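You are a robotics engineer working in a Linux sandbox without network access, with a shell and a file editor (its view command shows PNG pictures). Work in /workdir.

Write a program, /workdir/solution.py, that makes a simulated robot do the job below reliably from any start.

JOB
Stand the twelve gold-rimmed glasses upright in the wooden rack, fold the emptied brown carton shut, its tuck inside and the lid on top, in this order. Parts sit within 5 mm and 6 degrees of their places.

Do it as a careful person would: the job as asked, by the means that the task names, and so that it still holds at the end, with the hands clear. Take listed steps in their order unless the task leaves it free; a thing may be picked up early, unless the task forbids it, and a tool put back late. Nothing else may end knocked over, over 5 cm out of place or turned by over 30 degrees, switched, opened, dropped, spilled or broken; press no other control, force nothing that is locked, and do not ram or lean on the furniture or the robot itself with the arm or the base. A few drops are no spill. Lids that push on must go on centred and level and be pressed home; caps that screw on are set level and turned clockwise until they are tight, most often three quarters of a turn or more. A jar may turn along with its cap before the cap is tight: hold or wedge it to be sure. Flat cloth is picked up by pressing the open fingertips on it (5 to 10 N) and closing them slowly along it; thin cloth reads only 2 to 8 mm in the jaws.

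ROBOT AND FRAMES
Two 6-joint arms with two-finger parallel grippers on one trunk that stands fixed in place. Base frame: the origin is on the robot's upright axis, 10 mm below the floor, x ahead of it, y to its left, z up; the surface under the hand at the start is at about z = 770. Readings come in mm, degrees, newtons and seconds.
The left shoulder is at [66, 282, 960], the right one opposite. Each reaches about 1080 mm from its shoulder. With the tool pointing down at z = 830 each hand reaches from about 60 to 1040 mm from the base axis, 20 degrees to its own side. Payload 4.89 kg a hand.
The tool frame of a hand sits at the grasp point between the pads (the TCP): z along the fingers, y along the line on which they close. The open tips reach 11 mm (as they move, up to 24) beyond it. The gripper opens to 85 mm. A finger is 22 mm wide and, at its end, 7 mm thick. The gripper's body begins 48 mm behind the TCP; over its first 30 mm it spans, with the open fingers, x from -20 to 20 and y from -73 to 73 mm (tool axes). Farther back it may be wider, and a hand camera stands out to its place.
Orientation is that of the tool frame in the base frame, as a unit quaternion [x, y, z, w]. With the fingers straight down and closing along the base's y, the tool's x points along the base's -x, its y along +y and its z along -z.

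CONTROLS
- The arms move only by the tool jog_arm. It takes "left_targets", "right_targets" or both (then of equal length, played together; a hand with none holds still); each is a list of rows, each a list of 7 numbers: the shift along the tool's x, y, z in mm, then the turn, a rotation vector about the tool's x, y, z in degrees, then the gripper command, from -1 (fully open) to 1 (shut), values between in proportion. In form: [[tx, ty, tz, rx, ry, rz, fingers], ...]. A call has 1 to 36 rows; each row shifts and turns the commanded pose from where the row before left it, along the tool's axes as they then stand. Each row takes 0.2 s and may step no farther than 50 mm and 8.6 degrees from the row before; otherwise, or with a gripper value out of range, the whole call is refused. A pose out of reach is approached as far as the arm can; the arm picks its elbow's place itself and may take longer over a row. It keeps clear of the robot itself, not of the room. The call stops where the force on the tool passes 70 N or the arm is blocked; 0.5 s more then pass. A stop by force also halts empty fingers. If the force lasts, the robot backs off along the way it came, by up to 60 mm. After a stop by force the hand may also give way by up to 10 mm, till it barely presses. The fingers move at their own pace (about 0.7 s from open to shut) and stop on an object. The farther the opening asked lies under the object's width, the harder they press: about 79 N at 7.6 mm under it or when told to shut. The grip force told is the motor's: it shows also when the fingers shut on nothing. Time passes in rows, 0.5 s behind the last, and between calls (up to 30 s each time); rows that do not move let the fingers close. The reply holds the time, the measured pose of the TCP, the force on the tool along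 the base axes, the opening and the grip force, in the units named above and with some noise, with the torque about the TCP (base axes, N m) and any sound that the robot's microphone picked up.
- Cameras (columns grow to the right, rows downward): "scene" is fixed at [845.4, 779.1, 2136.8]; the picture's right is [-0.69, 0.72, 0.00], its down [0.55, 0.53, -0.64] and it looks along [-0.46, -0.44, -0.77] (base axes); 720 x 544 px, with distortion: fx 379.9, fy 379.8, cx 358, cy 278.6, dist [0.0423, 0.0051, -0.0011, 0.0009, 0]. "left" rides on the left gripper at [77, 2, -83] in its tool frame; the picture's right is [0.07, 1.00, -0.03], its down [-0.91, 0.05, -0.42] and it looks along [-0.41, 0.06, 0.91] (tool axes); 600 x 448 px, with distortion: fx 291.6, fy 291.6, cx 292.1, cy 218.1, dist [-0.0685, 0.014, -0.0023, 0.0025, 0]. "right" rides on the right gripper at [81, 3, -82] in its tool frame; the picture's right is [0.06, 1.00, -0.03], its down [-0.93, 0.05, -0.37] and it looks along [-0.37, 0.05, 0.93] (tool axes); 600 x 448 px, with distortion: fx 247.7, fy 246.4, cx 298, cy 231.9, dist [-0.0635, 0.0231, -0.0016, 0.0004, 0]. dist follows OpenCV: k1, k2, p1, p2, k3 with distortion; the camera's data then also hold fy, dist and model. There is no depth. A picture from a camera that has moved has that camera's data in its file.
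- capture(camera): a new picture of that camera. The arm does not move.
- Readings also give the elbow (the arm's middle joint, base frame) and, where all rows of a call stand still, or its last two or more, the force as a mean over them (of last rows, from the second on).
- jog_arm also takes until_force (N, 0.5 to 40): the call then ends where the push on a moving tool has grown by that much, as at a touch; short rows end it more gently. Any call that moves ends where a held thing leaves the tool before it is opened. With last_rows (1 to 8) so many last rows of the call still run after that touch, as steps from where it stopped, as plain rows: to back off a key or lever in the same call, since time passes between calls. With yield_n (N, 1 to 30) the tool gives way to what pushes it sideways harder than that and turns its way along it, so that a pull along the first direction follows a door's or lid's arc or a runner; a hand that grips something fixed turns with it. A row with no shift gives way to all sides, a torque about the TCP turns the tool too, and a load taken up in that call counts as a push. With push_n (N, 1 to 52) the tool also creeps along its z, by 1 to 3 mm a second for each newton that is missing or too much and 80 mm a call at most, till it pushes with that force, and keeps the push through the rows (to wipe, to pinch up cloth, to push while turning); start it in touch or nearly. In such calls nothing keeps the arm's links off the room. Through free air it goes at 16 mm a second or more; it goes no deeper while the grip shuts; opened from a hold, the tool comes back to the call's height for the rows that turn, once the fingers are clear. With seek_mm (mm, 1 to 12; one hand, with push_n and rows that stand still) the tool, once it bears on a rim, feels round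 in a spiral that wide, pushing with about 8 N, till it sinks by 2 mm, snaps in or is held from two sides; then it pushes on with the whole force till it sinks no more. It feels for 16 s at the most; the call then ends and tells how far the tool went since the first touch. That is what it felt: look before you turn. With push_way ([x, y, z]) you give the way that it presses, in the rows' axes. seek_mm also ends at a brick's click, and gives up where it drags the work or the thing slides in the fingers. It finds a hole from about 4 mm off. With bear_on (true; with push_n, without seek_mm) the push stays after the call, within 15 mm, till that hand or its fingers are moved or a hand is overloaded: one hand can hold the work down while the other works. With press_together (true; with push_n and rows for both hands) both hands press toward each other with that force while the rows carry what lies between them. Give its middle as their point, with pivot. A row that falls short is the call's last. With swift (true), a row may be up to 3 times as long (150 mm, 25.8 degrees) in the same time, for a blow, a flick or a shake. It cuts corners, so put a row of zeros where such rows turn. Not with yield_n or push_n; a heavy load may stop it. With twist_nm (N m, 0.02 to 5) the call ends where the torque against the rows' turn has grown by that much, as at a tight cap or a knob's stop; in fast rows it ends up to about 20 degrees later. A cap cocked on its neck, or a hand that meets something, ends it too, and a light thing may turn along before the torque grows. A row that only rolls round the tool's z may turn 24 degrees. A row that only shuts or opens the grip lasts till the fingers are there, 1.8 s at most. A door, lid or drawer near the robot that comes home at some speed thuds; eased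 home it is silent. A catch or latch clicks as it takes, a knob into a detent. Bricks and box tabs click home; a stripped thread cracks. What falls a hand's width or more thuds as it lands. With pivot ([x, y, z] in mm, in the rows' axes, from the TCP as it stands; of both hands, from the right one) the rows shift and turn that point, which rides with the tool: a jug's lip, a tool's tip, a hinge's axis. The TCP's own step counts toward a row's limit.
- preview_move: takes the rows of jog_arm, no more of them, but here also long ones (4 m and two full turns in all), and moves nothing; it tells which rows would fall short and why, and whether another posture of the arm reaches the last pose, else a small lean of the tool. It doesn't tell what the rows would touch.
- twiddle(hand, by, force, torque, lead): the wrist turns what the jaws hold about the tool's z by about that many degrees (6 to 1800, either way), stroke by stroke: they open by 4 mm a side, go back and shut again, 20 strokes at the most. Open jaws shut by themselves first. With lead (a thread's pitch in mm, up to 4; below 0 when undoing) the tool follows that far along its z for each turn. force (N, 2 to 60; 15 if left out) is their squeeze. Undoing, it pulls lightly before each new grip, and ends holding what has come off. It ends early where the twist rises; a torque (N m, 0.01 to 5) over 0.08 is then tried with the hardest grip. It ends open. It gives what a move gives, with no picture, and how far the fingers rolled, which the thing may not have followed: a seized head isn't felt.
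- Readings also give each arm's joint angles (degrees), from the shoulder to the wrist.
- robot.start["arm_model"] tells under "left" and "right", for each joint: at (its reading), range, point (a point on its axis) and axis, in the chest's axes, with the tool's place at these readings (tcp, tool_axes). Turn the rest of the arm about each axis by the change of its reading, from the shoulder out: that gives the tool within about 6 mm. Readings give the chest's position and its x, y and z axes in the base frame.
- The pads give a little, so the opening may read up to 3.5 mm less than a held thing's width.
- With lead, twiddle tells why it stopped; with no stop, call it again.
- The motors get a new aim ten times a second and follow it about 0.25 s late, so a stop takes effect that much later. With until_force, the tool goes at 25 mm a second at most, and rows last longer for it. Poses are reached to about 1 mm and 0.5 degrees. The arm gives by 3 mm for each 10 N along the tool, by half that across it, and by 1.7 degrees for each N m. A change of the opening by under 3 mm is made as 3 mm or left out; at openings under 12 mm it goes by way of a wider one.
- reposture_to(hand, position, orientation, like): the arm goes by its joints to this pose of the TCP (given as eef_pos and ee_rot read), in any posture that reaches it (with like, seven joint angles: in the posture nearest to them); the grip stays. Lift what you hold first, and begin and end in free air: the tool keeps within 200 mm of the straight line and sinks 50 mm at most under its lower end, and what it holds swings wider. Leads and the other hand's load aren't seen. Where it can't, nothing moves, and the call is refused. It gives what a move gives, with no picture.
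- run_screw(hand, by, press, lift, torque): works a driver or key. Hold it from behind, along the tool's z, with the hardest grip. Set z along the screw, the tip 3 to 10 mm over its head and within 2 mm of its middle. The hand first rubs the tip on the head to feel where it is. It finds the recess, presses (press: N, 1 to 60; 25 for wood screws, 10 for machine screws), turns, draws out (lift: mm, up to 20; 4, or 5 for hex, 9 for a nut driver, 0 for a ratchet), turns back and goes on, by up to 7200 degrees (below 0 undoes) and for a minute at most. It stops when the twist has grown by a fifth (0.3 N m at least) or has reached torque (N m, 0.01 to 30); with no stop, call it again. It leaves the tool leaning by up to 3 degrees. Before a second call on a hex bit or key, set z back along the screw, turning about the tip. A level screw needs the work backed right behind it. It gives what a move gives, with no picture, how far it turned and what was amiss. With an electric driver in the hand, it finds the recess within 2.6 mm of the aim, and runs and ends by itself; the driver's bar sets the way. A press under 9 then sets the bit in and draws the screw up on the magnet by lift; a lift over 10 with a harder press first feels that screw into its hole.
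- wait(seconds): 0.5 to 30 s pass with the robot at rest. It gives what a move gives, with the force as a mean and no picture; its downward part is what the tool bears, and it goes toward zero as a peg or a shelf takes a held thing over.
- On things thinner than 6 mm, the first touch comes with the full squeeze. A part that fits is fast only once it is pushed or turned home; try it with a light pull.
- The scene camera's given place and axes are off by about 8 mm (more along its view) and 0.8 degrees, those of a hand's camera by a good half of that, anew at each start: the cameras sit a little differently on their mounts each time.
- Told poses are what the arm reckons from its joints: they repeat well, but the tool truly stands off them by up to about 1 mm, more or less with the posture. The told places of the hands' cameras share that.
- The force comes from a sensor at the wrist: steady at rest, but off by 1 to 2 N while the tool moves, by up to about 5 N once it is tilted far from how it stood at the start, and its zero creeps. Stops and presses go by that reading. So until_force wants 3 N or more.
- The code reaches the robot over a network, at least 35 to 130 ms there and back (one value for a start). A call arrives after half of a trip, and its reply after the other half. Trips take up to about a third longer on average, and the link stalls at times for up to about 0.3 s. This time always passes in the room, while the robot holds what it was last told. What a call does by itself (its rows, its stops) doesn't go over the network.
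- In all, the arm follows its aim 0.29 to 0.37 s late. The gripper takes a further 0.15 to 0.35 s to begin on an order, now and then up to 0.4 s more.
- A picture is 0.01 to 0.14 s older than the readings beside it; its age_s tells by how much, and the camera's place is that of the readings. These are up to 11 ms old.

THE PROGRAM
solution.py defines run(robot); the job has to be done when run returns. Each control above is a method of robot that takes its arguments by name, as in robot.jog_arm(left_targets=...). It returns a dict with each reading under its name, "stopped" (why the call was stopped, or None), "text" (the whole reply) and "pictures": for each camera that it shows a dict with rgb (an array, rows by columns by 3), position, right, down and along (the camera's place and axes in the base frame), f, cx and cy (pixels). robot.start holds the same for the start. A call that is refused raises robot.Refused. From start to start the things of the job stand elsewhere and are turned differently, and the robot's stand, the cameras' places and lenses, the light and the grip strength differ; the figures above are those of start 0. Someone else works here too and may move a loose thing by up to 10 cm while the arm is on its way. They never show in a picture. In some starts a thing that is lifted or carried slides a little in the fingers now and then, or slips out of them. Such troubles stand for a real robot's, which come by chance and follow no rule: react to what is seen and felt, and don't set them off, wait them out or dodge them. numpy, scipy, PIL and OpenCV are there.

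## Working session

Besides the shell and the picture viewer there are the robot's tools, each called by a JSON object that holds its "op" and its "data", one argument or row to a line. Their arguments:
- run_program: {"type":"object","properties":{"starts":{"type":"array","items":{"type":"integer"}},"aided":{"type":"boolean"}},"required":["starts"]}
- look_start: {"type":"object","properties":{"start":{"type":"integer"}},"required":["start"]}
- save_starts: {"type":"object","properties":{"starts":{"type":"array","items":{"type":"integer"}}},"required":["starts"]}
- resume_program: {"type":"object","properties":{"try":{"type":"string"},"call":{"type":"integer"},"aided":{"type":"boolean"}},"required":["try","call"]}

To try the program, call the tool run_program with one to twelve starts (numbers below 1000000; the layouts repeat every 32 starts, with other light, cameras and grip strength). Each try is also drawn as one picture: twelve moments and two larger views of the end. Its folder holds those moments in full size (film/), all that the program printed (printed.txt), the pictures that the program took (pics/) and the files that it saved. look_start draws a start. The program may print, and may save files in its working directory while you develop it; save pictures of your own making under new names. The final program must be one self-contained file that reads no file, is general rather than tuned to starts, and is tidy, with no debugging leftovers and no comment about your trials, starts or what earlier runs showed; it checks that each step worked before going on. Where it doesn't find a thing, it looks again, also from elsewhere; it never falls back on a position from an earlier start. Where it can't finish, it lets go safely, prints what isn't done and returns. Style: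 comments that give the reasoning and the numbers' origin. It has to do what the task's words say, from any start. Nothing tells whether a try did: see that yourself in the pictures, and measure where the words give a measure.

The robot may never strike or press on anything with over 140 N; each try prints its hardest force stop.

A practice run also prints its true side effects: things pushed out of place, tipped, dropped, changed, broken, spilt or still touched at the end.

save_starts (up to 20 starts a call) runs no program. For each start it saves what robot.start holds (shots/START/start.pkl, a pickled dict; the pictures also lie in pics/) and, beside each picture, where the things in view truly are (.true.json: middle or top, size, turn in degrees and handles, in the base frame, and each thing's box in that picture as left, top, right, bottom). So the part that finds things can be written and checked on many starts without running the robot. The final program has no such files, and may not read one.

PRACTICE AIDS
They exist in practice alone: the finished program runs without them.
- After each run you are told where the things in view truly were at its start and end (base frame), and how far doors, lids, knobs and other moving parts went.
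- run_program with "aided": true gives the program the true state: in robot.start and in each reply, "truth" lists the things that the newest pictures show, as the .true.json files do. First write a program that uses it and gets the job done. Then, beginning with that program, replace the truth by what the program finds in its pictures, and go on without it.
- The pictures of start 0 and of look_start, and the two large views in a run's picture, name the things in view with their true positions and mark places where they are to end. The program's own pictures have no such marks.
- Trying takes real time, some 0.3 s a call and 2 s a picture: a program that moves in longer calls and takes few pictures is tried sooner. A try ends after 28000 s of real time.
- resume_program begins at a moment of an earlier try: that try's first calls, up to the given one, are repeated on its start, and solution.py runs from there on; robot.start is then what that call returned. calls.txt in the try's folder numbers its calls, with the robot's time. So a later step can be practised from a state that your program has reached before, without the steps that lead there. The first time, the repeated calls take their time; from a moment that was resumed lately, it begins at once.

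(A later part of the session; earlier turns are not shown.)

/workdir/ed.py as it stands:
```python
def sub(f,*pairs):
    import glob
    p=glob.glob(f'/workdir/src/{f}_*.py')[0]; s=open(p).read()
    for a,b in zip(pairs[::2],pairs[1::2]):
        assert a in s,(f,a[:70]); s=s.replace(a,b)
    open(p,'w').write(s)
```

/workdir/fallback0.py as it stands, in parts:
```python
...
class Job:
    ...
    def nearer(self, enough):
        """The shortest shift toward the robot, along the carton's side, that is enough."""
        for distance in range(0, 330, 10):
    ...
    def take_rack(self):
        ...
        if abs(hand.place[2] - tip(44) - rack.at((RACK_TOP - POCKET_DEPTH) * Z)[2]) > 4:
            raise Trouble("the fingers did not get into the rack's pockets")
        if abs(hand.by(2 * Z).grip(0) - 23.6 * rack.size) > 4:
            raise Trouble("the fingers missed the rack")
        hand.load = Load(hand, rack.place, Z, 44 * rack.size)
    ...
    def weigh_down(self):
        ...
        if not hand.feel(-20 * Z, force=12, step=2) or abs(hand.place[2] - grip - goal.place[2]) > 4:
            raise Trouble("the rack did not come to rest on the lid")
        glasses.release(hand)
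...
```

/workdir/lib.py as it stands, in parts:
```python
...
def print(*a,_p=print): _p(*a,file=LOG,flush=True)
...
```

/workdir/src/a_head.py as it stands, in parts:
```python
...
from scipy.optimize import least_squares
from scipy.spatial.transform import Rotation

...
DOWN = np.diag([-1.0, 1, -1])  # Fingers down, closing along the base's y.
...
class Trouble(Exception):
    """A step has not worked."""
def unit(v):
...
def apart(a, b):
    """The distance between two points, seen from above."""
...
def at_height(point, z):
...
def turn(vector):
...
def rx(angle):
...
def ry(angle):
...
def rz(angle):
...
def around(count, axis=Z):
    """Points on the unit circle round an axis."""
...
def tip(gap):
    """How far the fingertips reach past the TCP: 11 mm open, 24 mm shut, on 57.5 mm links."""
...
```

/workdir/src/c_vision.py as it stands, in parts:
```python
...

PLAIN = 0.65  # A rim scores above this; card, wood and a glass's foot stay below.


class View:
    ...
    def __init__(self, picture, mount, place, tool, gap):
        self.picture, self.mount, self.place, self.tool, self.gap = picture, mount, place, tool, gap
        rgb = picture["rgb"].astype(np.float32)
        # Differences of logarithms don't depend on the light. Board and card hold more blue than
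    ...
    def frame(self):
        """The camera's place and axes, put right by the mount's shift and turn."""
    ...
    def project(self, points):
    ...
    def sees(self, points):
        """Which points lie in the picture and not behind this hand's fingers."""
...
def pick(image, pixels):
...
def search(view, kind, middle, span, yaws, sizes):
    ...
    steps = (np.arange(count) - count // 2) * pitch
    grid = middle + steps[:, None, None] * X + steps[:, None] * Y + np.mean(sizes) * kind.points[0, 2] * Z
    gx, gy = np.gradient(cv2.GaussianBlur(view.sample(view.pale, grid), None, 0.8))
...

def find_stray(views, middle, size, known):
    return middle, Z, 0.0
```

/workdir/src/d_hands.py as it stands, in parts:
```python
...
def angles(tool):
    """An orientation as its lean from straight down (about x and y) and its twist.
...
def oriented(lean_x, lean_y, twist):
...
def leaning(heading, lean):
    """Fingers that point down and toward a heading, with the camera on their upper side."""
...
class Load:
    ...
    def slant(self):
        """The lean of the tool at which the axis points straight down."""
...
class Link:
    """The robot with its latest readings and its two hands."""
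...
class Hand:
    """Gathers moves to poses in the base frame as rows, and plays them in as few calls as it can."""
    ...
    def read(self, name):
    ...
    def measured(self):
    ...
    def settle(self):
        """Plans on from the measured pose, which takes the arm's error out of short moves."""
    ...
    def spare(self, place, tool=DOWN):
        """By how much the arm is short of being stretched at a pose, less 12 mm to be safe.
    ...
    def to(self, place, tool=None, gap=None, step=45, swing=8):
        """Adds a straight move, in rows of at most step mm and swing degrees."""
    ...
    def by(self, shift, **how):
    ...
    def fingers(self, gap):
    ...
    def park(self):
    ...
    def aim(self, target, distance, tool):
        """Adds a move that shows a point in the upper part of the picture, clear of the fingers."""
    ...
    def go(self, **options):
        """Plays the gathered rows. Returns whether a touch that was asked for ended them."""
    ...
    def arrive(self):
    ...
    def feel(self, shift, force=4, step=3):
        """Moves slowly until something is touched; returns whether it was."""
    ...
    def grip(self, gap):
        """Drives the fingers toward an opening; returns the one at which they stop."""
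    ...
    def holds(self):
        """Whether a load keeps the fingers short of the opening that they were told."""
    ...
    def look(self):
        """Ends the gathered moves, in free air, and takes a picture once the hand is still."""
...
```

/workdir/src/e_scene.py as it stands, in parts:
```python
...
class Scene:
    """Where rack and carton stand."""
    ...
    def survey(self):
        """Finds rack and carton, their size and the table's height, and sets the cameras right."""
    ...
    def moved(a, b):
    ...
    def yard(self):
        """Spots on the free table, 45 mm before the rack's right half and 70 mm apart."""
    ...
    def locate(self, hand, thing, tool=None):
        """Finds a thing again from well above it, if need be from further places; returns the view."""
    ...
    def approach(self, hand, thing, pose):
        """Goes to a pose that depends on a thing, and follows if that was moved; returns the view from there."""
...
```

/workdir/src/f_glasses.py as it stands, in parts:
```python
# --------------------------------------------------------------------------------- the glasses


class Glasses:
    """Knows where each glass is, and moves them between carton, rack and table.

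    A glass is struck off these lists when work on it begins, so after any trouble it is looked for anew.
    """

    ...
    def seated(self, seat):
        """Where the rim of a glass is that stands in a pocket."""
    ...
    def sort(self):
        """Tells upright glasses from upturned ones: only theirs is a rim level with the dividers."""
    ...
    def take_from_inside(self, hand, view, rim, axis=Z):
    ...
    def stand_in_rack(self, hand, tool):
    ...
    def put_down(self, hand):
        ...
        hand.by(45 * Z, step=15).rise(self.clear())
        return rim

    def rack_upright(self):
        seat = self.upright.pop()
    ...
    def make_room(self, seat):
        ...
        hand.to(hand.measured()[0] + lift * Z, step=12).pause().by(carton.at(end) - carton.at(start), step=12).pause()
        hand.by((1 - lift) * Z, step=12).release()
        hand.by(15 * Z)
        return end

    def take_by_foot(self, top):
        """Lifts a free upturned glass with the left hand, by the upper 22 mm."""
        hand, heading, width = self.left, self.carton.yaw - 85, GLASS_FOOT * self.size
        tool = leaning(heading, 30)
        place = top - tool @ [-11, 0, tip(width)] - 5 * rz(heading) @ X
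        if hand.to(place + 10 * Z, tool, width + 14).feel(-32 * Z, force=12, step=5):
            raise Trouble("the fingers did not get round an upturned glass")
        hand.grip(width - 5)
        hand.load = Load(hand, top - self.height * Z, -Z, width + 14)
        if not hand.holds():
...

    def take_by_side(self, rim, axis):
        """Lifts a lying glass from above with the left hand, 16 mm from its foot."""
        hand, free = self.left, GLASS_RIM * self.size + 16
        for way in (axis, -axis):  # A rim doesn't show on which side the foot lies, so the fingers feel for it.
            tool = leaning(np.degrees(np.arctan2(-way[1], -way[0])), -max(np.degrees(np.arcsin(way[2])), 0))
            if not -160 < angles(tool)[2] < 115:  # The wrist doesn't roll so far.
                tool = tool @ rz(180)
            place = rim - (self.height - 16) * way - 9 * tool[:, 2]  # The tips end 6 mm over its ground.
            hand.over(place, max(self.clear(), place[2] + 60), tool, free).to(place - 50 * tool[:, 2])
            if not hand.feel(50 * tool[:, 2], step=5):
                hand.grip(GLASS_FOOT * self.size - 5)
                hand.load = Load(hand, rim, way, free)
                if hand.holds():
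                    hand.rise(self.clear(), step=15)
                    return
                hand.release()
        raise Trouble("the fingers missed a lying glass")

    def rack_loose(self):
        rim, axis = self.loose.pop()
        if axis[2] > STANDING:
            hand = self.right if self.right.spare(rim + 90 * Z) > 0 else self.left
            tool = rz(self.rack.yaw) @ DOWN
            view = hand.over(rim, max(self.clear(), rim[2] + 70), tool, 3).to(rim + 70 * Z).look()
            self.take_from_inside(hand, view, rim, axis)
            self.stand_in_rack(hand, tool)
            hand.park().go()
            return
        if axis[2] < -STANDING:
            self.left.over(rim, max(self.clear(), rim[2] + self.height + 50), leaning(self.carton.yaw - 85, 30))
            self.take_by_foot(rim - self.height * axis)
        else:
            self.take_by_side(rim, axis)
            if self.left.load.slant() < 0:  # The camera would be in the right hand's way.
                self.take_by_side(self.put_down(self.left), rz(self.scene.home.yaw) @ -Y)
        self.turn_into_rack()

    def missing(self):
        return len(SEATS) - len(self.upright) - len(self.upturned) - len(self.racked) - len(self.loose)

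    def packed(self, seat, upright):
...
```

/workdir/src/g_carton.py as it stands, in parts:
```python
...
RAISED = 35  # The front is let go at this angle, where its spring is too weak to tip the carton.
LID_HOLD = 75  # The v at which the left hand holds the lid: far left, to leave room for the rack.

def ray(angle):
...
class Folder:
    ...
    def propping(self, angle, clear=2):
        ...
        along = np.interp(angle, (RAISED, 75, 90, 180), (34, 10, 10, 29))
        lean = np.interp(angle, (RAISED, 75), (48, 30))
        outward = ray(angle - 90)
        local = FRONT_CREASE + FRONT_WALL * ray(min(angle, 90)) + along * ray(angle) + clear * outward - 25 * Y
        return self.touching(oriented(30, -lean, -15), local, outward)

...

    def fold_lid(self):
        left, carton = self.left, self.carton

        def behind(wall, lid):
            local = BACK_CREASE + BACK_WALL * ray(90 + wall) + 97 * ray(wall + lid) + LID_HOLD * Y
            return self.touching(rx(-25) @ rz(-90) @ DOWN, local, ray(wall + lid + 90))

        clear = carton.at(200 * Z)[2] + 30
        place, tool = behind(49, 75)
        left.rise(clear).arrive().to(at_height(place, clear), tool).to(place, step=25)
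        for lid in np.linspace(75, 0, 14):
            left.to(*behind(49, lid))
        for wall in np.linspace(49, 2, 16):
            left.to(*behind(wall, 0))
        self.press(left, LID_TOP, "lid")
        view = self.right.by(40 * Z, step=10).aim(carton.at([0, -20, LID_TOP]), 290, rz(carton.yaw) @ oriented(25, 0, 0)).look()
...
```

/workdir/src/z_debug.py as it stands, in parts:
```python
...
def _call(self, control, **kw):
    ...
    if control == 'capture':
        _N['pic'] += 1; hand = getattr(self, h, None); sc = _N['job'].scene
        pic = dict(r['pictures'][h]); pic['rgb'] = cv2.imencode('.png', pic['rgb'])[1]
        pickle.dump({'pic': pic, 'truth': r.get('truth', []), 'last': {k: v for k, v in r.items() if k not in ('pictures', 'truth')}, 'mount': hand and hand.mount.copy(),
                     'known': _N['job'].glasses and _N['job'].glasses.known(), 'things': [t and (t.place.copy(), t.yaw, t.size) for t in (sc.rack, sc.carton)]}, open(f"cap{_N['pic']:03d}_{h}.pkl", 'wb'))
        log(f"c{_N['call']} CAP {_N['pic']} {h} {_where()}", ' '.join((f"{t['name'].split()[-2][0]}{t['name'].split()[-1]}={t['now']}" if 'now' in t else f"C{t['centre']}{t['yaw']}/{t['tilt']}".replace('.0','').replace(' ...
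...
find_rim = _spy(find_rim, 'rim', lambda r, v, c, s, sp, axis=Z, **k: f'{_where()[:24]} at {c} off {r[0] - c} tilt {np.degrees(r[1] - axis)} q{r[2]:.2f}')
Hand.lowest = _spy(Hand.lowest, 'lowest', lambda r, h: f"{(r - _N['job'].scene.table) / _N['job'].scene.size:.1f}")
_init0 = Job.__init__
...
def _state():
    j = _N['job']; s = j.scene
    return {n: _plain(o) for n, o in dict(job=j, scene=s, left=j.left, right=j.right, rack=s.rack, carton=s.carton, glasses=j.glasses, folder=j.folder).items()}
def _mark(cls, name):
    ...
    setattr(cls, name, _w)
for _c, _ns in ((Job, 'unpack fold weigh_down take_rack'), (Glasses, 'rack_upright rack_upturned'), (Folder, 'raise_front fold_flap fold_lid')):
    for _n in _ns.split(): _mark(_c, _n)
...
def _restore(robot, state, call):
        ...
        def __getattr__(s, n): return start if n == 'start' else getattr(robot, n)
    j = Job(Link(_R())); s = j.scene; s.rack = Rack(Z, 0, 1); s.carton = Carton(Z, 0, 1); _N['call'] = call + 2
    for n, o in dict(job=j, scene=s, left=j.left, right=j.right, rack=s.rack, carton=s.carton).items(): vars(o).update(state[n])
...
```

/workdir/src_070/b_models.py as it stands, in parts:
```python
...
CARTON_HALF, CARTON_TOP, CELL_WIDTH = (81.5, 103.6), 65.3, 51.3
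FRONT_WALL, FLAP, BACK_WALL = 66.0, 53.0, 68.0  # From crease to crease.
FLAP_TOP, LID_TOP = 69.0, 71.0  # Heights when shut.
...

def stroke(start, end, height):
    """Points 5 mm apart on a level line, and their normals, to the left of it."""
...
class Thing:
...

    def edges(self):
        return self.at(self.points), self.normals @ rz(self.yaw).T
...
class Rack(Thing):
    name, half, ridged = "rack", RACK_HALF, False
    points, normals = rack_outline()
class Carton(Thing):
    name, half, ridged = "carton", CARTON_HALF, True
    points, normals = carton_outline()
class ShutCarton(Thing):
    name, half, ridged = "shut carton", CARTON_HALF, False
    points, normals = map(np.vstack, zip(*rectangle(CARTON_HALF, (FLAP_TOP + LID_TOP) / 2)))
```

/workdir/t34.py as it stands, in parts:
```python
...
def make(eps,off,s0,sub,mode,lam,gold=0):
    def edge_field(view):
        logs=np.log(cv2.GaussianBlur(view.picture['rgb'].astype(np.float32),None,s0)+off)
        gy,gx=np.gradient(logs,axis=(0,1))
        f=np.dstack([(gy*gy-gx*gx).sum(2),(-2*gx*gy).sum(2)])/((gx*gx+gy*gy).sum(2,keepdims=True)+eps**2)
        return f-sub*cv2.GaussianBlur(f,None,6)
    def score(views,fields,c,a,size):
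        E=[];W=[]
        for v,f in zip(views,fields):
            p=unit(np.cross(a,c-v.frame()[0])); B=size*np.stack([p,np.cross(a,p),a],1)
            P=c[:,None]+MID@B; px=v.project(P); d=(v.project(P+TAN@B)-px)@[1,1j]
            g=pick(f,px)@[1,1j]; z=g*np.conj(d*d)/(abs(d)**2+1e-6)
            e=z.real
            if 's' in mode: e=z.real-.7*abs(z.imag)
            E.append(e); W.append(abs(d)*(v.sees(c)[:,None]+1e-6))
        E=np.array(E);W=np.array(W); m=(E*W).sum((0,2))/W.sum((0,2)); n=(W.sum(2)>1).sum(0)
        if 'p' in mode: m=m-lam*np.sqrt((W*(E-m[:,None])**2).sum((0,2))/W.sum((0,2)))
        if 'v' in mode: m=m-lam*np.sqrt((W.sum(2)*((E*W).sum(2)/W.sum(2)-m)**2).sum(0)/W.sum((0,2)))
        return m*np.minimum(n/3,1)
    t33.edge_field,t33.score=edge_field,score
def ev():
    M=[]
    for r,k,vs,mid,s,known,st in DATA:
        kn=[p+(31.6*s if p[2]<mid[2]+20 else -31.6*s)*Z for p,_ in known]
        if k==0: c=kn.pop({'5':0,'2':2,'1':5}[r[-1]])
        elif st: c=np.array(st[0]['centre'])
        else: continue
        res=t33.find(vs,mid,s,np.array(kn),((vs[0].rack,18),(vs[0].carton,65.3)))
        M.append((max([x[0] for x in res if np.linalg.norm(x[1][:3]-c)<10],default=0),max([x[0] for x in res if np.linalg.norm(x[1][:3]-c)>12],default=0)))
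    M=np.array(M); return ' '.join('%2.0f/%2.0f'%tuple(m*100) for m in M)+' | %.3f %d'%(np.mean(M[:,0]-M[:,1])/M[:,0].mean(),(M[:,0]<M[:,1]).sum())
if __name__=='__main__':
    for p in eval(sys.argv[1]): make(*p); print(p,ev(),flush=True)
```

```bash
cd /workdir && python3 - <<'E'
from ed import sub
sub('c','''def find_stray(views, middle, size, known):
    return middle, Z, 0.0
''','''def edge_field(view):
    """Each pixel's edge direction, counted twice round; a step of some 3 % in any colour counts in full."""
    down, right = np.gradient(np.log(cv2.GaussianBlur(view.rgb, None, 0.8) + 50), axis=(0, 1))
    field = np.dstack([np.sum(down**2 - right**2, 2), np.sum(-2 * right * down, 2)])
    return field / (np.sum(right**2 + down**2, 2, keepdims=True) + 0.01**2)


def likeness(views, fields, poses, size):
    """How well and how evenly edges follow a glass's outline, for rows of its middle and axis."""
    middles, axes = poses[:, :3], poses[:, 3:]
    support, weights = [], []
    for view, field in zip(views, fields):
        across = unit(np.cross(axes, middles - view.frame()[0]))
        frames = size * np.stack([across, np.cross(axes, across), axes], 1)
        pixels = view.project(middles[:, None] + GLASS_POINTS @ frames)
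        along = (view.project(middles[:, None] + (GLASS_POINTS + GLASS_STROKES) @ frames) - pixels) @ [1, 1j]
        edge = pick(field, pixels) @ [1, 1j] * np.exp(-2j * np.angle(along))
        support.append(edge.real - 0.7 * np.abs(edge.imag))
        weights.append(np.abs(along) * (view.sees(middles)[:, None] + 1e-6))
    seen = np.sum(np.sum(weights, 2) > 1, 0) / len(views)
    mean = np.average(support, (0, 2), weights)
    spread = np.sqrt(np.average((support - mean[:, None]) ** 2, (0, 2), weights))
    return mean * np.minimum(seen / 0.75, 1) - 0.3 * spread


def find_glass(views, grounds, others, size):
    """The likeliest glass on any of some points, clear of the others' middles: its middle, axis and likeness.

    Only an upright glass shows its gold well, so this goes by the outline. Standing and lying poses
    are tried on blurred edges; the best are then improved by ever smaller steps in all directions.
    """
    coarse, fine = ([cv2.GaussianBlur(edge_field(view), None, blur) for view in views] for blur in (2.2, 1))

    def rate(poses, fields):
        return likeness(views, fields, poses, size) - (cdist(poses[:, :3], others).min(1) < 36 * size)

    batches = [np.hstack(np.broadcast_arrays(grounds + size * (20.6 + 11 * abs(axis[2])) * Z, axis))
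               for axis in (Z, -Z, *around(32)[:16])]
    poses = np.vstack(batches)[np.argsort(-np.concatenate([rate(batch, coarse) for batch in batches]))]
    steps = np.random.default_rng(0).normal(size=(16, 100, 6)) * np.repeat([1, 0.035], 3)
    results = []
    for _ in range(12):
        for sense in (1, -1):
            best = poses[0] * np.repeat([1, sense], 3)
            for mm, step in zip(np.geomspace(5, 0.3, 16), steps):
                tries = np.vstack([best, best + mm * step])
                tries[:, 3:] = unit(tries[:, 3:])
                scores = rate(tries, coarse if mm > 2 else fine)
                best = tries[scores.argmax()]
            results.append((best[:3], best[3:], scores.max()))
        alike = (cdist(poses[:, :3], poses[:1, :3])[:, 0] < 15) & (np.abs(poses[:, 3:] @ poses[0, 3:]) > 0.8)
        poses = poses[~alike]
    return max(results, key=lambda result: result[2])
''','''        rgb = picture["rgb"].astype(np.float32)''','''        self.rgb = rgb = picture["rgb"].astype(np.float32)''')
sub('a','from scipy.spatial.transform','from scipy.spatial.distance import cdist\nfrom scipy.spatial.transform')
sub('b','''def stroke(start''','''def glass_outline():
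    """Points on the foot's edge, the rim and both sides of a glass seen along y, and short strokes along them."""
    foot, rim = np.array([18.5, 0, -31]), np.array([22.7, 0, 31])
    circles = np.array([rz(angle) @ end for end in (foot, rim) for angle in range(15, 360, 30)])
    side, rise = np.linspace(foot, rim, 9)[1::2], np.tile((rim - foot) / 4, (4, 1))
    return (np.vstack([circles, side, side @ rz(180)]),
            np.vstack([np.radians(30) * np.cross(Z, circles), rise, rise @ rz(180)]))


GLASS_POINTS, GLASS_STROKES = glass_outline()


def stroke(start''','''"rack", RACK_HALF, False''','''"rack", RACK_HALF, RACK_TOP, False''','''"carton", CARTON_HALF, True''','''"carton", CARTON_HALF, CARTON_TOP, True''',
'''"shut carton", CARTON_HALF, False
    points, normals = map(np.vstack, zip(*rectangle(CARTON_HALF, (FLAP_TOP + LID_TOP) / 2)))''','''"shut carton", CARTON_HALF, (FLAP_TOP + LID_TOP) / 2, False
    points, normals = map(np.vstack, zip(*rectangle(half, top)))''','name, half, ridged','name, half, top, ridged',
'''    def edges(self):''','''    def covers(self, points):
        return np.all(np.abs(self.local(points)[..., :2]) < self.half, -1)

    def edges(self):''')
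sub('c','kind.points[0, 2]','kind.top')
s=open('src/f_glasses.py').read()
s=s[:s.index('    def take_by_side')]+'''    def take_by_side(self, rim, axis):
        """Lifts a lying glass from above with the left hand, 16 mm from its foot."""
        hand, free = self.left, GLASS_RIM * self.size + 16
        tool = leaning(np.degrees(np.arctan2(-axis[1], -axis[0])), -max(np.degrees(np.arcsin(axis[2])), 0))
        if not -160 < angles(tool)[2] < 120:  # The wrist doesn't roll so far.
            tool = tool @ rz(180)
        place = rim - (self.height - 16) * axis - 9 * tool[:, 2]  # The tips end 6 mm over its ground.
        hand.over(place, max(self.clear(), place[2] + 60), tool, free).to(place - 50 * tool[:, 2])
        if hand.feel(50 * tool[:, 2], step=4) and hand.by(2 * Z).place[2] > place[2] + 8:
            raise Trouble("the fingers did not get round a lying glass")
        hand.grip(GLASS_FOOT * self.size - 5)
        hand.load = Load(hand, rim, axis, free)
        hand.load.point[1] = hand.load.axis[1] = 0  # The jaws centre it.
        if not hand.holds():
            raise Trouble("the fingers missed a lying glass")
        hand.rise(self.clear(), step=15)

    def rack_loose(self):
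        rim, axis = self.loose.pop()
        if axis[2] > STANDING:
            hand = self.right if self.right.spare(rim + 90 * Z) > 0 else self.left
            tool = rz(self.rack.yaw) @ DOWN
            view = hand.over(rim, max(self.clear(), rim[2] + 70), tool, 3).to(rim + 70 * Z).look()
            self.take_from_inside(hand, view, rim, axis)
            self.stand_in_rack(hand, tool)
            hand.park().go()
            return
        if axis[2] < -STANDING:
            self.left.over(rim, max(self.clear(), rim[2] + self.height + 50), leaning(self.carton.yaw - 85, 30))
            self.take_by_foot(rim - self.height * axis, axis)
        else:
            self.take_by_side(rim, axis)
            if self.left.load.slant() < 0:  # The camera would be in the right hand's way.
                self.take_by_side(*self.put_down(self.left))
        self.turn_into_rack()

    def missing(self):
        return len(SEATS) - len(self.upright) - len(self.upturned) - len(self.racked) - len(self.loose)

    def middles(self):
        """The middles of all the glasses on the lists."""
        tops = [self.carton.at(cell(seat)) for seat in self.upright + self.upturned]
        tops += [self.seated(seat) for seat in self.racked]
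        return [end - self.height / 2 * axis for end, axis in [(top, Z) for top in tops] + self.loose]

    def look_for_one(self, hand, area):
        """Puts a glass on the lists if one shows within 14 cm of a point, and fresh views of it agree."""
        steps = np.arange(-140, 141, 5)
        table = (at_height(area, self.scene.table) + steps[:, None, None] * X + steps[:, None] * Y).reshape(-1, 3)
        grounds = np.vstack([table] + [table[thing.covers(table)] * [1, 1, 0] + thing.at(thing.top * Z) * Z
                                       for thing in (self.rack, self.carton)])
        views, target = [], at_height(area, self.scene.table + 30)
        for count, poses in enumerate(LOOKS):
            hand.rise(self.clear() + 70)
            views += [hand.aim(target, 310, rz(twist) @ ry(lean) @ DOWN).look() for twist, lean in poses]
            middle, axis, score = find_glass(views, grounds, self.middles(), self.size)
            if count and apart(middle, target) < 10 and score > LIKE:
                break
            target = at_height(middle, target[2])
        else:
            return False
        axis = np.sign(axis[2]) * Z if abs(axis[2]) > 0.99 else axis
        seat = min(SEATS, key=lambda seat: apart(self.carton.at(cell(seat)), middle))
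        if abs(axis[2]) == 1 and np.linalg.norm(self.carton.at(cell(seat)) - middle - self.height / 2 * Z) < 8:
            (self.upright if axis[2] > 0 else self.upturned).insert(0, seat)
        else:
            self.loose.append((middle + self.height / 2 * axis, axis))
        return True

    def count_racked(self):
        views = [self.scene.locate(self.right, self.rack, rz(self.rack.yaw + twist) @ DOWN) for twist in (-30, 30)]
        self.racked = {seat for seat in SEATS if any(self.stands(view, seat) for view in views)}
        self.right.park().go()
'''
open('src/f_glasses.py','w').write(s)
sub('f','''--- the glasses

''','''--- the glasses

STANDING = 0.85  # The cosine of the greatest tilt at which a glass is taken as one that stands.
# Three rounds of views, as the tool's twist and lean; they see a place from up to 37 degrees off plumb.
LOOKS = (((90, -15), (0, -15), (0, 20), (-90, -15)), ((-45, -25), (-45, 25), (45, 25), (45, -25)),
         ((70, 0), (20, -25), (-20, -25), (-70, 0)))

''','''    def take_by_foot(self, top):''','''    def take_by_foot(self, top, axis=-Z):''',
'''        tool = leaning(heading, 30)
        place = top - tool @ [-11, 0, tip(width)] - 5 * rz(heading) @ X
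        if hand.to(place + 10 * Z, tool, width + 14).feel(-32 * Z, force=12, step=5):''','''        tool = turn(np.degrees(np.cross(-Z, axis))) @ leaning(heading, 30)
        place = top - tool @ [-11, 0, tip(width)] - 5 * rz(heading) @ X
        if hand.to(place - 10 * axis, tool, width + 14).feel(32 * axis, force=12, step=5):''',
'''top - self.height * Z, -Z, width + 14)''','''top + self.height * axis, axis, width + 14)''',
'''        return rim

''','''        return rim, tool @ load.axis

''','''        hand.by((1 - lift) * Z, step=12).release()
''','''        if hand.feel((1 - lift) * Z, force=12, step=5) and hand.place[2] > above(end, 5 - depth)[0][2] + 8:
            raise Trouble("something lies before the carton")
        hand.release()
''')
sub('c','''stay below.
''','''stay below.
LIKE = 0.2  # A glass's outline scores above this in eight views; chance edges stay below.
''')
sub('g','''        lean = np.interp(angle, (RAISED, 75), (48, 30))
''','''        sideways, forward = (np.interp(angle, (RAISED, 75), (first, 30)) for first in (45, 40))
''','oriented(30, -lean, -15)','oriented(sideways, -forward, -15)',
'''        def behind(wall, lid):
            local = BACK_CREASE + BACK_WALL * ray(90 + wall) + 97 * ray(wall + lid) + LID_HOLD * Y
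            return self.touching(rx(-25) @ rz(-90) @ DOWN, local, ray(wall + lid + 90))

        clear = carton.at(200 * Z)[2] + 30
        place, tool = behind(49, 75)
        left.rise(clear).arrive().to(at_height(place, clear), tool).to(place, step=25)
        for lid in np.linspace(75, 0, 14):
            left.to(*behind(49, lid))
        for wall in np.linspace(49, 2, 16):
            left.to(*behind(wall, 0))
''','''        clear = carton.at(200 * Z)[2] + 30
        place, tool = self.behind_lid(WIDE_OPEN)
        left.rise(clear).arrive().over(place, clear, tool).to(place + 100 * Z, step=25)
        if left.feel(-100 * Z, force=6, step=5):
            raise Trouble("something is in the way behind the lid")
        for angle in np.linspace(WIDE_OPEN, 2, 36):
            left.to(*self.behind_lid(angle))
''','''    def fold_lid(self):
        left, carton = self.left, self.carton

''','''    def behind_lid(self, angle):
        """The left fingertips behind the lid, 27 mm from its end, when it is raised by an angle.

        The open back stands anywhere from half up to flat. This path starts behind the flat one,
        stands the lid up, and then folds the wall with it, so it gathers the back wherever it is.
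        """
        wall = min(angle, 90)
        local = BACK_CREASE + BACK_WALL * ray(90 + wall) + LID * ray(angle) - 27 * ray(wall) + LID_HOLD * Y
        return self.touching(rx(np.interp(angle, (20, 70), (-25, 0))) @ rz(-90) @ DOWN, local, ray(wall + 90))

    def fold_lid(self):
        left, carton = self.left, self.carton
''','''LID_HOLD = 75''','''WIDE_OPEN = 162  # With the back wall flat the lid's crease keeps it at about 155 degrees.
LID_HOLD = 75''')
sub('b','FRONT_WALL, FLAP, BACK_WALL = 66.0, 53.0, 68.0','FRONT_WALL, FLAP, BACK_WALL, LID = 66.0, 53.0, 68.0, 124.0')
sub('z',"glasses.known()","glasses.middles()","'rack_upright rack_upturned'","'rack_upright rack_upturned rack_loose'","'unpack fold weigh_down take_rack'","'fold weigh_down take_rack recover'",
"Hand.lowest =","""find_glass = _spy(find_glass, 'glass', lambda r, v, *a: f"n{len(v)} {r[0]} {r[1] * 100} q{r[2]:.2f} true " + str(min(((round(np.linalg.norm(t['centre'] - r[0])), t['tilt']) for t in _N['truth'] if 'shot' in t['name']), default=0)))
Hand.lowest =""","        _N['pic'] += 1;","        _N['truth'] = r.get('truth', []); _N['pic'] += 1;",
"carton=s.carton, glasses","carton=s.carton, home=s.home, glasses","s.rack = Rack(Z, 0, 1);","s.rack = Rack(Z, 0, 1); s.home = Rack(Z, 0, 1); vars(s.home).update(copy.deepcopy(state.get('home', state['rack'])));")
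E
cat > src/h_job.py <<'E'
# ------------------------------------------------------------------------------------- the job

MIDDLE = [(1, 1), (1, 2)]  # The wall between these pockets is the rack's only handle.


class Job:
    """The steps in their order. Each takes up from the state that is known, so it can follow a recovery."""

    def __init__(self, link):
        self.link, self.left, self.right = link, link.left, link.right
        self.scene = Scene(link)
        self.glasses = self.folder = self.fold_before = None
        self.shut = False  # Folded, and held so by the left hand or the rack.
        self.holding_lid = self.weighted = self.done = False

    def find(self):
        scene = self.scene
        scene.survey()
        glasses = Glasses(scene)
        glasses.sort()
        shares = tuple(zip((self.left, self.right), glasses.shares(len(glasses.upright))))
        shift = self.nearer(lambda shift: all(hand.spare(at_height(glasses.seated(seat), glasses.clear()) + shift) > 0
                                              for hand, seats in shares for seat in seats))
        scene.home = Rack(scene.rack.place + shift, scene.rack.yaw, scene.size)
        # Folding needs room: the right wrist from the jug behind the rack, the left hand behind the
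        # lid, where only the place that the lid has left is sure to be free.
        self.fold_before = min(scene.rack.place[0] - 40, scene.carton.place[0] - 130)
        self.glasses, self.folder = glasses, Folder(scene)

    def nearer(self, enough):
        """The shortest shift toward the robot, along the carton's side, that is enough."""
        for distance in range(0, 330, 10):
            shift = distance * rz(self.scene.carton.yaw) @ -X
            if enough(shift):
                break
        return shift

    def beside_rack(self, limit):
        """The shift sideways, up to a limit, that leaves 20 mm between the carton's track and the rack."""
        carton = self.scene.carton
        room = -(carton.local(self.scene.rack.corners())[:, 1].max() + CARTON_HALF[1]) * carton.size
        return np.clip(20 - room, -limit, limit) * rz(carton.yaw) @ Y

    def take_rack(self):
        """Grips the rack with the right hand; glasses in its middle pockets wait on the table meanwhile."""
        scene, glasses, hand, rack = self.scene, self.glasses, self.right, self.scene.rack
        hand.rise(glasses.clear())
        for seat in sorted(glasses.racked & set(MIDDLE)):
            view = scene.approach(hand, rack, lambda: (glasses.seated(seat) + 75 * Z, rz(rack.yaw) @ DOWN, 3))
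            glasses.racked.remove(seat)
            glasses.take_from_inside(hand, view, glasses.seated(seat))
            glasses.loose.append(glasses.put_down(hand))
        gap = 44 * rack.size
        scene.approach(hand, rack, lambda: (rack.at(140 * Z), rz(rack.yaw) @ DOWN, gap))
        hand.to(rack.at(RACK_TOP * Z) + (tip(gap) + 70) * Z, rz(rack.yaw) @ DOWN)
        if not hand.feel(-65 * Z, step=10):
            hand.feel(-22 * Z, step=2)
        if abs(hand.place[2] - tip(gap) - rack.at((RACK_TOP - POCKET_DEPTH) * Z)[2]) > 4:
            raise Trouble("the fingers did not get into the rack's pockets")
        if abs(hand.by(2 * Z).grip(0) - 23.6 * rack.size) > 4:  # The wall's width at the pads' edges.
            hand.grip(gap)
            raise Trouble("the fingers missed the rack")
        hand.load = Load(hand, rack.place, Z, gap)

    def set_rack(self, goal):
        """Lowers the held rack to a place, until some 12 N show that it rests there, and lets go."""
        hand, rack = self.right, self.scene.rack
        tool = rz(goal.yaw) @ DOWN
        place = goal.place - tool @ hand.load.point
        hand.to(at_height(place, hand.place[2]), tool, step=10, swing=4).arrive()
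        if not hand.feel(place - 10 * Z - hand.place, force=12, step=2) or abs(hand.place[2] - place[2]) > 4:
            raise Trouble("the rack did not come to rest")
        hand.release()
        hand.rise(goal.place[2] + 140, step=15).go()
        rack.place, rack.yaw = goal.place.copy(), goal.yaw

    def bring_in_reach(self):
        scene, glasses = self.scene, self.glasses

        def carton_shift():
            return self.nearer(lambda shift: all(
                self.left.spare(scene.carton.at(cell(seat)) + (glasses.height + 16) * Z + shift) > 0
                for seat in glasses.upright + glasses.upturned))

        if carton_shift().any():
            self.folder.pull(lambda: carton_shift() - 10 * X + self.beside_rack(40))
            self.left.to(*self.folder.pinching(0)).fingers(30).by(60 * Z)
            scene.locate(self.left, scene.carton, DOWN)
        if scene.moved(scene.rack, scene.home) > 9 and not self.weighted:
            self.left.park().go()
            self.take_rack()
            self.right.by(8 * Z, step=2)
            self.set_rack(scene.home)
            self.right.park().go()

    def unpack(self):
        glasses = self.glasses
        while len(glasses.racked) < len(SEATS):
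            if glasses.loose:
                glasses.rack_loose()
                continue
            self.bring_in_reach()
            if glasses.upright:
                glasses.rack_upright()
            else:
                glasses.rack_upturned()

    def rack_on_lid(self):
        """The rack as it is to stand: across the carton, 10 mm beside the left hand's fingers."""
        carton = self.scene.carton
        place = carton.at([-20, LID_HOLD - RACK_HALF[0] - 20 / carton.size, LID_TOP])
        return Rack(place, carton.yaw + 90, carton.size)

    def fold(self):
        carton, folder = self.scene.carton, self.folder

        def enough(shift):
            shift = shift + self.beside_rack(120)
            poses = ((self.right, self.rack_on_lid().at([0, -31, 150]), DOWN),
                     (self.left, *folder.pinching(RAISED)), (self.left, *folder.behind_lid(WIDE_OPEN)))
            return carton.place[0] + shift[0] < self.fold_before and all(
                hand.spare(place + shift, tool) > (0 if hand is self.right else 30) for hand, place, tool in poses)

        folder.pull(lambda: self.nearer(enough) + self.beside_rack(120))
        folder.raise_front()
        folder.fold_flap()
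        folder.fold_lid()
        self.shut = self.holding_lid = True

    def weigh_down(self):
        """Stands the rack on the lid. It turns 80 mm nearer, clear of the jug, and comes in from the side."""
        hand, carton, goal = self.right, self.scene.carton, self.rack_on_lid()
        self.take_rack()
        hand.by(12 * Z, step=3).rise(goal.place[2] + hand.load.point[2] + 22, step=8)
        hand.by(80 * rz(carton.yaw) @ -X, step=10).to(hand.place, rz(goal.yaw) @ DOWN, swing=4)
        hand.to(carton.at(carton.local(hand.place) * [1, 0, 1] + carton.local(goal.place) * Y), step=10)
        self.set_rack(goal)
        self.weighted = True

    def leave_lid(self):
        way = rz(self.scene.carton.yaw)
        self.holding_lid = False
        self.left.by(way @ [0, 10, 20], step=4).by(way @ [0, 70, 40]).park().go()

    def work(self):
        if not self.glasses:
            self.find()
        glasses = self.glasses
        if not self.shut:
            self.unpack()
            self.fold()
        if not self.weighted:
            self.weigh_down()
        if self.holding_lid:
            while glasses.loose and glasses.loose[-1][1][2] > STANDING:
                glasses.rack_loose()
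            self.leave_lid()
        self.unpack()
        glasses.count_racked()
        if glasses.missing():
            raise Trouble("not all glasses stand in the rack")
        self.done = True

    def free_hands(self):
        """Puts down what the hands hold and takes them out of the way; one that holds the lid stays."""
        hands = [self.right] if self.holding_lid else [self.right, self.left]
        for hand in sorted(hands, key=Hand.holds):
            hand.rows = []
            hand.settle()
            if hand.holds():
                self.glasses.put_down(hand)
            else:
                hand.load = None
                hand.by(-40 * hand.tool[:, 2], step=10)
            hand.park().go()

    def recover(self):
        """Frees the hands and finds out anew where everything is, beginning where a glass was last."""
        scene, glasses = self.scene, self.glasses
        last = self.link.moved_last.measured()[0]
        self.free_hands()
        if not glasses:
            return
        glasses.loose = []
        glasses.count_racked()
        if not self.shut:
            scene.locate(self.left, scene.carton, DOWN)
            self.left.park().go()
        for area in (last, scene.yard()[0], scene.carton.at(-40 * X), scene.home.at(-60 * Y), scene.carton.at(-260 * X)):
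            hand = self.left if area[1] > 0 and not self.holding_lid else self.right
            if glasses.missing() > 0:
                while glasses.look_for_one(hand, area) and glasses.missing() > 0:
                    pass
                hand.park().go()
        if glasses.missing():
            raise Trouble("a glass was not found")


def run(robot):
    job = Job(Link(robot))
    for attempt in range(8):
        try:
            if attempt:
                job.recover()
            job.work()
            print("Done.")
            return
        except Trouble as trouble:
            print("Trouble:", trouble)
E
python3 - <<'E'
from ed import sub
sub('d','''rz(-90) @ DOWN)

    def call''','''rz(-90) @ DOWN)
        self.moved_last = self.left

    def call''','''        rows, self.rows = self.rows, []
''','''        rows, self.rows, self.link.moved_last = self.rows, [], self
''')
E
cat > x2.py <<'E'
# artificial drops
_rng=np.random.default_rng(); _K={'n':0}
def _drop(h,tag):
    h.go(); free=h.load.free; g=h.gap; h.grip(free); h.grip(g); log('DROP',tag); raise Trouble('test drop '+tag)
_h0=Glasses.hand_over
def _h(self):
    L,R,s=self.left,self.right,self.scene
    k=len(self.upturned)
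    if k in _K: return _h0(self)
    _K[k]=1; u=_rng.uniform
    if k==5: L.by([u(-8,8),u(-8,8),0]); _drop(L,'cell')
    if k==4: L.over([520,60,0],s.table+140); L.to([480,60,s.table+130],oriented(u(-30,0),u(-20,20),u(-90,90))); _drop(L,'table')
    if k==3: _h0(self); R.to(at_height(s.rack.at([u(-120,0),u(-90,0),0]),self.clear()),rz(45)@ry(-20)@DOWN); _drop(R,'rack')
    if k==2: L.by(rz(s.carton.yaw)@[u(-180,-60),u(-60,0),0]); _drop(L,'flap')
    return _h0(self)
Glasses.hand_over=_h
E
python3 build.py dev x2.py
```

```text
(no output)
```

{"op": "run_program", "data": {
  "starts": [33,34,31],
  "aided": true
}}

```text
start 33: the program ran to its end; ended at 1245 s after 557 calls; force stops 0; side effects: dozen carton flap is still touched; picture: runs/075_start33/film.png
truly, at the start (base frame, mm): wooden glass rack middle [757.0, -51.0, 770.0], turned -94.0 degrees; gold-rimmed shot glass middle [911.0, 291.0, 795.0], turned -107.0 degrees; gold-rimmed shot glass middle [896.0, 241.0, 795.0], turned -107.0 degrees; gold-rimmed shot glass middle [880.0, 191.0, 795.0], turned -107.0 degrees; gold-rimmed shot glass middle [864.0, 142.0, 795.0], turned -107.0 degrees; gold-rimmed shot glass middle [860.0, 307.0, 795.0], turned -107.0 degrees; gold-rimmed shot glass middle [845.0, 257.0, 795.0], turned -107.0 degrees; gold-rimmed shot glass middle [829.0, 207.0, 795.0], turned -107.0 degrees; gold-rimmed shot glass middle [813.0, 158.0, 795.0], turned -107.0 degrees; gold-rimmed shot glass middle [809.0, 323.0, 795.0], turned -107.0 degrees; gold-rimmed shot glass middle [793.0, 273.0, 795.0], turned -107.0 degrees; gold-rimmed shot glass middle [778.0, 223.0, 795.0], turned -107.0 degrees; gold-rimmed shot glass middle [762.0, 174.0, 795.0],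 turned -107.0 degrees; brown carton middle [837.0, 232.0, 794.0], turned -107.0 degrees; kitchen scale tare button middle [705.0, 451.0, 780.0], slid to -0.0 (shut 0.0, open 2.0); kitchen scale middle [769.0, 530.0, 770.0], turned -71.0 degrees
truly, at the end (base frame, mm): wooden glass rack middle [749.0, -48.0, 770.0], turned -94.0 degrees; gold-rimmed shot glass middle [681.0, -138.0, 801.0], turned -107.0 degrees; gold-rimmed shot glass middle [743.0, -143.0, 801.0], turned 48.0 degrees; gold-rimmed shot glass middle [750.0, -17.0, 801.0], turned -106.0 degrees; gold-rimmed shot glass middle [747.0, -79.0, 801.0], turned 48.0 degrees; gold-rimmed shot glass middle [805.0, -146.0, 801.0], turned 55.0 degrees; gold-rimmed shot glass middle [683.0, -75.0, 801.0], turned -107.0 degrees; gold-rimmed shot glass middle [810.0, -83.0, 801.0], turned 99.0 degrees; gold-rimmed shot glass middle [755.0, 46.0, 801.0], turned -106.0 degrees; gold-rimmed shot glass middle [690.0, -12.0, 801.0], turned -106.0 degrees; gold-rimmed shot glass middle [812.0, -20.0, 801.0], turned -102.0 degrees; gold-rimmed shot glass middle [693.0, 49.0, 801.0], turned -107.0 degrees; gold-rimmed shot glass middle [818.0, 43.0, 801.0], turned 36.0 degrees; brown carton middle [615.0, 270.0, 794.0], turned -106.0 degrees; brown carton top flap middle [545.0, 291.0, 835.0], turned to 3.7 degrees (shut 0.0, open 100.0); brown carton slotted tuck middle [574.0, 283.0, 834.0], turned to -4.3 degrees (shut 0.0, open 80.0)
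truly, parts that move: kitchen scale tare button slides from 0 (shut) to 2 (open) mm: -0 at the start, -0 to -0 on the way, -0 at the end; brown carton slotted tuck turns from 0 (shut) to 80 (open) degrees: 40 at the start, -7 to 40.2 on the way, -4.3 at the end; brown carton front wall turns from 0 (shut) to 90 (open) degrees: 90 at the start, 90 to 90 on the way, 90 at the end; brown carton top flap turns from 0 (shut) to 100 (open) degrees: 87.1 at the start, -0 to 90.9 on the way, 3.7 at the end; brown carton lid turns from 0 (shut) to 100 (open) degrees: 60 at the start, 60 to 60.5 on the way, 60.5 at the end; brown carton back wall turns from 0 (shut) to 90 (open) degrees: 40.1 at the start, 40.1 to 43.7 on the way, 43.7 at the end; spare carton top flap turns from 0 (shut) to 100 (open) degrees: -0 at the start, -0 to -0 on the way, -0 at the end
Trouble: test drop cell
Trouble: test drop table
Trouble: the fingers did not get round a lying glass
Trouble: test drop rack
Trouble: test drop flap
Trouble: a pose was out of reach
Trouble: a pose was out of reach
Trouble: a pose was out of reach

start 34: the program ran to its end; ended at 2206 s after 1083 calls; force stops 0; side effects: none; picture: runs/075_start34/film.png
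truly, at the start (base frame, mm): wooden glass rack middle [736.0, -100.0, 765.0], turned -101.0 degrees; gold-rimmed shot glass middle [898.0, 244.0, 791.0], turned -101.0 degrees; gold-rimmed shot glass middle [888.0, 190.0, 791.0], turned -101.0 degrees; gold-rimmed shot glass middle [877.0, 136.0, 791.0], turned -101.0 degrees; gold-rimmed shot glass middle [867.0, 83.0, 791.0], turned -101.0 degrees; gold-rimmed shot glass middle [843.0, 255.0, 791.0], turned -101.0 degrees; gold-rimmed shot glass middle [833.0, 201.0, 791.0], turned -101.0 degrees; gold-rimmed shot glass middle [822.0, 147.0, 791.0], turned -101.0 degrees; gold-rimmed shot glass middle [812.0, 93.0, 791.0], turned -101.0 degrees; gold-rimmed shot glass middle [788.0, 265.0, 791.0], turned -101.0 degrees; gold-rimmed shot glass middle [777.0, 212.0, 791.0], turned -101.0 degrees; gold-rimmed shot glass middle [767.0, 158.0, 791.0], turned -101.0 degrees; gold-rimmed shot glass middle [756.0, 104.0, 791.0], turned -101.0 degrees; brown carton middle [827.0, 174.0, 790.0], turned -101.0 degrees; kitchen scale tare button middle [639.0, 383.0, 774.0], slid to -0.0 (shut 0.0, open 2.0); brown carton slotted tuck middle [626.0, 213.0, 768.0], turned to 40.0 degrees (shut 0.0, open 80.0)
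truly, at the end (base frame, mm): wooden glass rack middle [736.0, -100.0, 765.0], turned -101.0 degrees; gold-rimmed shot glass middle [651.0, -184.0, 798.0], turned -101.0 degrees; gold-rimmed shot glass middle [887.0, 190.0, 791.0], turned -101.0 degrees; gold-rimmed shot glass middle [741.0, -68.0, 798.0], turned -101.0 degrees; gold-rimmed shot glass middle [866.0, 82.0, 791.0], turned -101.0 degrees; gold-rimmed shot glass middle [842.0, 254.0, 791.0], turned -101.0 degrees; gold-rimmed shot glass middle [754.0, -2.0, 798.0], turned -101.0 degrees; gold-rimmed shot glass middle [821.0, 147.0, 791.0], turned -101.0 degrees; gold-rimmed shot glass middle [666.0, -119.0, 798.0], turned -100.0 degrees; gold-rimmed shot glass middle [678.0, -55.0, 798.0], turned -101.0 degrees; gold-rimmed shot glass middle [776.0, 211.0, 791.0], turned -101.0 degrees; gold-rimmed shot glass middle [690.0, 10.0, 798.0], turned -100.0 degrees; gold-rimmed shot glass middle [786.0, 91.0, 837.0], turned -134.0 degrees; brown carton middle [826.0, 173.0, 790.0], turned -101.0 degrees; kitchen scale tare button middle [639.0, 383.0, 774.0], slid to -0.0 (shut 0.0, open 2.0); brown carton slotted tuck middle [624.0, 212.0, 767.0], turned to 40.1 degrees (shut 0.0, open 80.0)
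truly, parts that move: kitchen scale tare button slides from 0 (shut) to 2 (open) mm: -0 at the start, -0 to -0 on the way, -0 at the end; brown carton slotted tuck turns from 0 (shut) to 80 (open) degrees: 40 at the start, 40 to 40.1 on the way, 40.1 at the end; brown carton lid turns from 0 (shut) to 100 (open) degrees: 60 at the start, 60 to 60.3 on the way, 60.3 at the end; brown carton front wall turns from 0 (shut) to 90 (open) degrees: 90 at the start, 90 to 90 on the way, 90 at the end; brown carton back wall turns from 0 (shut) to 90 (open) degrees: 40.2 at the start, 40.2 to 41.3 on the way, 41.3 at the end; brown carton top flap turns from 0 (shut) to 100 (open) degrees: 87.7 at the start, 87.7 to 88.1 on the way, 88.1 at the end; spare carton top flap turns from 0 (shut) to 100 (open) degrees: -0 at the start, -0 to -0 on the way, -0 at the end
Trouble: test drop cell
Trouble: a glass was not found
Trouble: a glass was not found
Trouble: a glass was not found
Trouble: a glass was not found
Trouble: a glass was not found
Trouble: a glass was not found
Trouble: a glass was not found

start 31: the program ran to its end; ended at 1889 s after 935 calls; force stops 0; side effects: none; picture: runs/075_start31/film.png
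truly, at the start (base frame, mm): wooden glass rack middle [679.0, -31.0, 765.0], turned -88.0 degrees; gold-rimmed shot glass middle [770.0, 324.0, 791.0], turned -101.0 degrees; gold-rimmed shot glass middle [760.0, 271.0, 791.0], turned -101.0 degrees; gold-rimmed shot glass middle [750.0, 218.0, 791.0], turned -101.0 degrees; gold-rimmed shot glass middle [740.0, 165.0, 791.0], turned -101.0 degrees; gold-rimmed shot glass middle [716.0, 334.0, 791.0], turned -101.0 degrees; gold-rimmed shot glass middle [706.0, 281.0, 791.0], turned -101.0 degrees; gold-rimmed shot glass middle [696.0, 228.0, 791.0], turned -101.0 degrees; gold-rimmed shot glass middle [686.0, 175.0, 791.0], turned -101.0 degrees; gold-rimmed shot glass middle [661.0, 344.0, 791.0], turned -101.0 degrees; gold-rimmed shot glass middle [651.0, 291.0, 791.0], turned -101.0 degrees; gold-rimmed shot glass middle [641.0, 238.0, 791.0], turned -101.0 degrees; gold-rimmed shot glass middle [631.0, 185.0, 791.0], turned -101.0 degrees; brown carton middle [701.0, 255.0, 790.0], turned -101.0 degrees; brown carton slotted tuck middle [501.0, 292.0, 768.0], turned to 40.0 degrees (shut 0.0, open 80.0); brown carton top flap middle [522.0, 288.0, 759.0], turned to 87.1 degrees (shut 0.0, open 100.0)
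truly, at the end (base frame, mm): wooden glass rack middle [679.0, -31.0, 765.0], turned -88.0 degrees; gold-rimmed shot glass middle [741.0, 69.0, 797.0], turned -101.0 degrees; gold-rimmed shot glass middle [760.0, 272.0, 791.0], turned -101.0 degrees; gold-rimmed shot glass middle [678.0, 3.0, 797.0], turned -102.0 degrees; gold-rimmed shot glass middle [740.0, 166.0, 791.0], turned -101.0 degrees; gold-rimmed shot glass middle [715.0, 335.0, 791.0], turned -101.0 degrees; gold-rimmed shot glass middle [617.0, -67.0, 797.0], turned -100.0 degrees; gold-rimmed shot glass middle [681.0, -58.0, 800.0], turned 48.0 degrees; gold-rimmed shot glass middle [677.0, 67.0, 797.0], turned -101.0 degrees; gold-rimmed shot glass middle [613.0, 1.0, 797.0], turned -102.0 degrees; gold-rimmed shot glass middle [745.0, -61.0, 797.0], turned -135.0 degrees; gold-rimmed shot glass middle [611.0, 63.0, 797.0], turned -100.0 degrees; gold-rimmed shot glass middle [743.0, 4.0, 797.0], turned 49.0 degrees; brown carton middle [700.0, 256.0, 790.0], turned -101.0 degrees; brown carton slotted tuck middle [501.0, 293.0, 767.0], turned to 40.1 degrees (shut 0.0, open 80.0); brown carton top flap middle [521.0, 289.0, 758.0], turned to 88.5 degrees (shut 0.0, open 100.0)
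truly, parts that move: brown carton slotted tuck turns from 0 (shut) to 80 (open) degrees: 40 at the start, 40 to 40.1 on the way, 40.1 at the end; brown carton top flap turns from 0 (shut) to 100 (open) degrees: 87.1 at the start, 87.1 to 88.5 on the way, 88.5 at the end; brown carton lid turns from 0 (shut) to 100 (open) degrees: 60 at the start, 60 to 60.4 on the way, 60.4 at the end; brown carton back wall turns from 0 (shut) to 90 (open) degrees: 40.2 at the start, 40.2 to 41.7 on the way, 41.7 at the end; brown carton front wall turns from 0 (shut) to 90 (open) degrees: 90 at the start, 90 to 90 on the way, 90 at the end; spare carton top flap turns from 0 (shut) to 100 (open) degrees: -0 at the start, -0 to -0 on the way, -0 at the end; spare carton front wall turns from 0 (shut) to 90 (open) degrees: -0 at the start, -0 to -0 on the way, -0 at the end; kitchen scale tare button slides from 0 (shut) to 2 (open) mm: -0 at the start, -0 to -0 on the way, -0 at the end
Trouble: test drop cell
Trouble: test drop table
Trouble: test drop rack
Trouble: a glass was not found
Trouble: a glass was not found
Trouble: a glass was not found
Trouble: a glass was not found
Trouble: a glass was not found
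```

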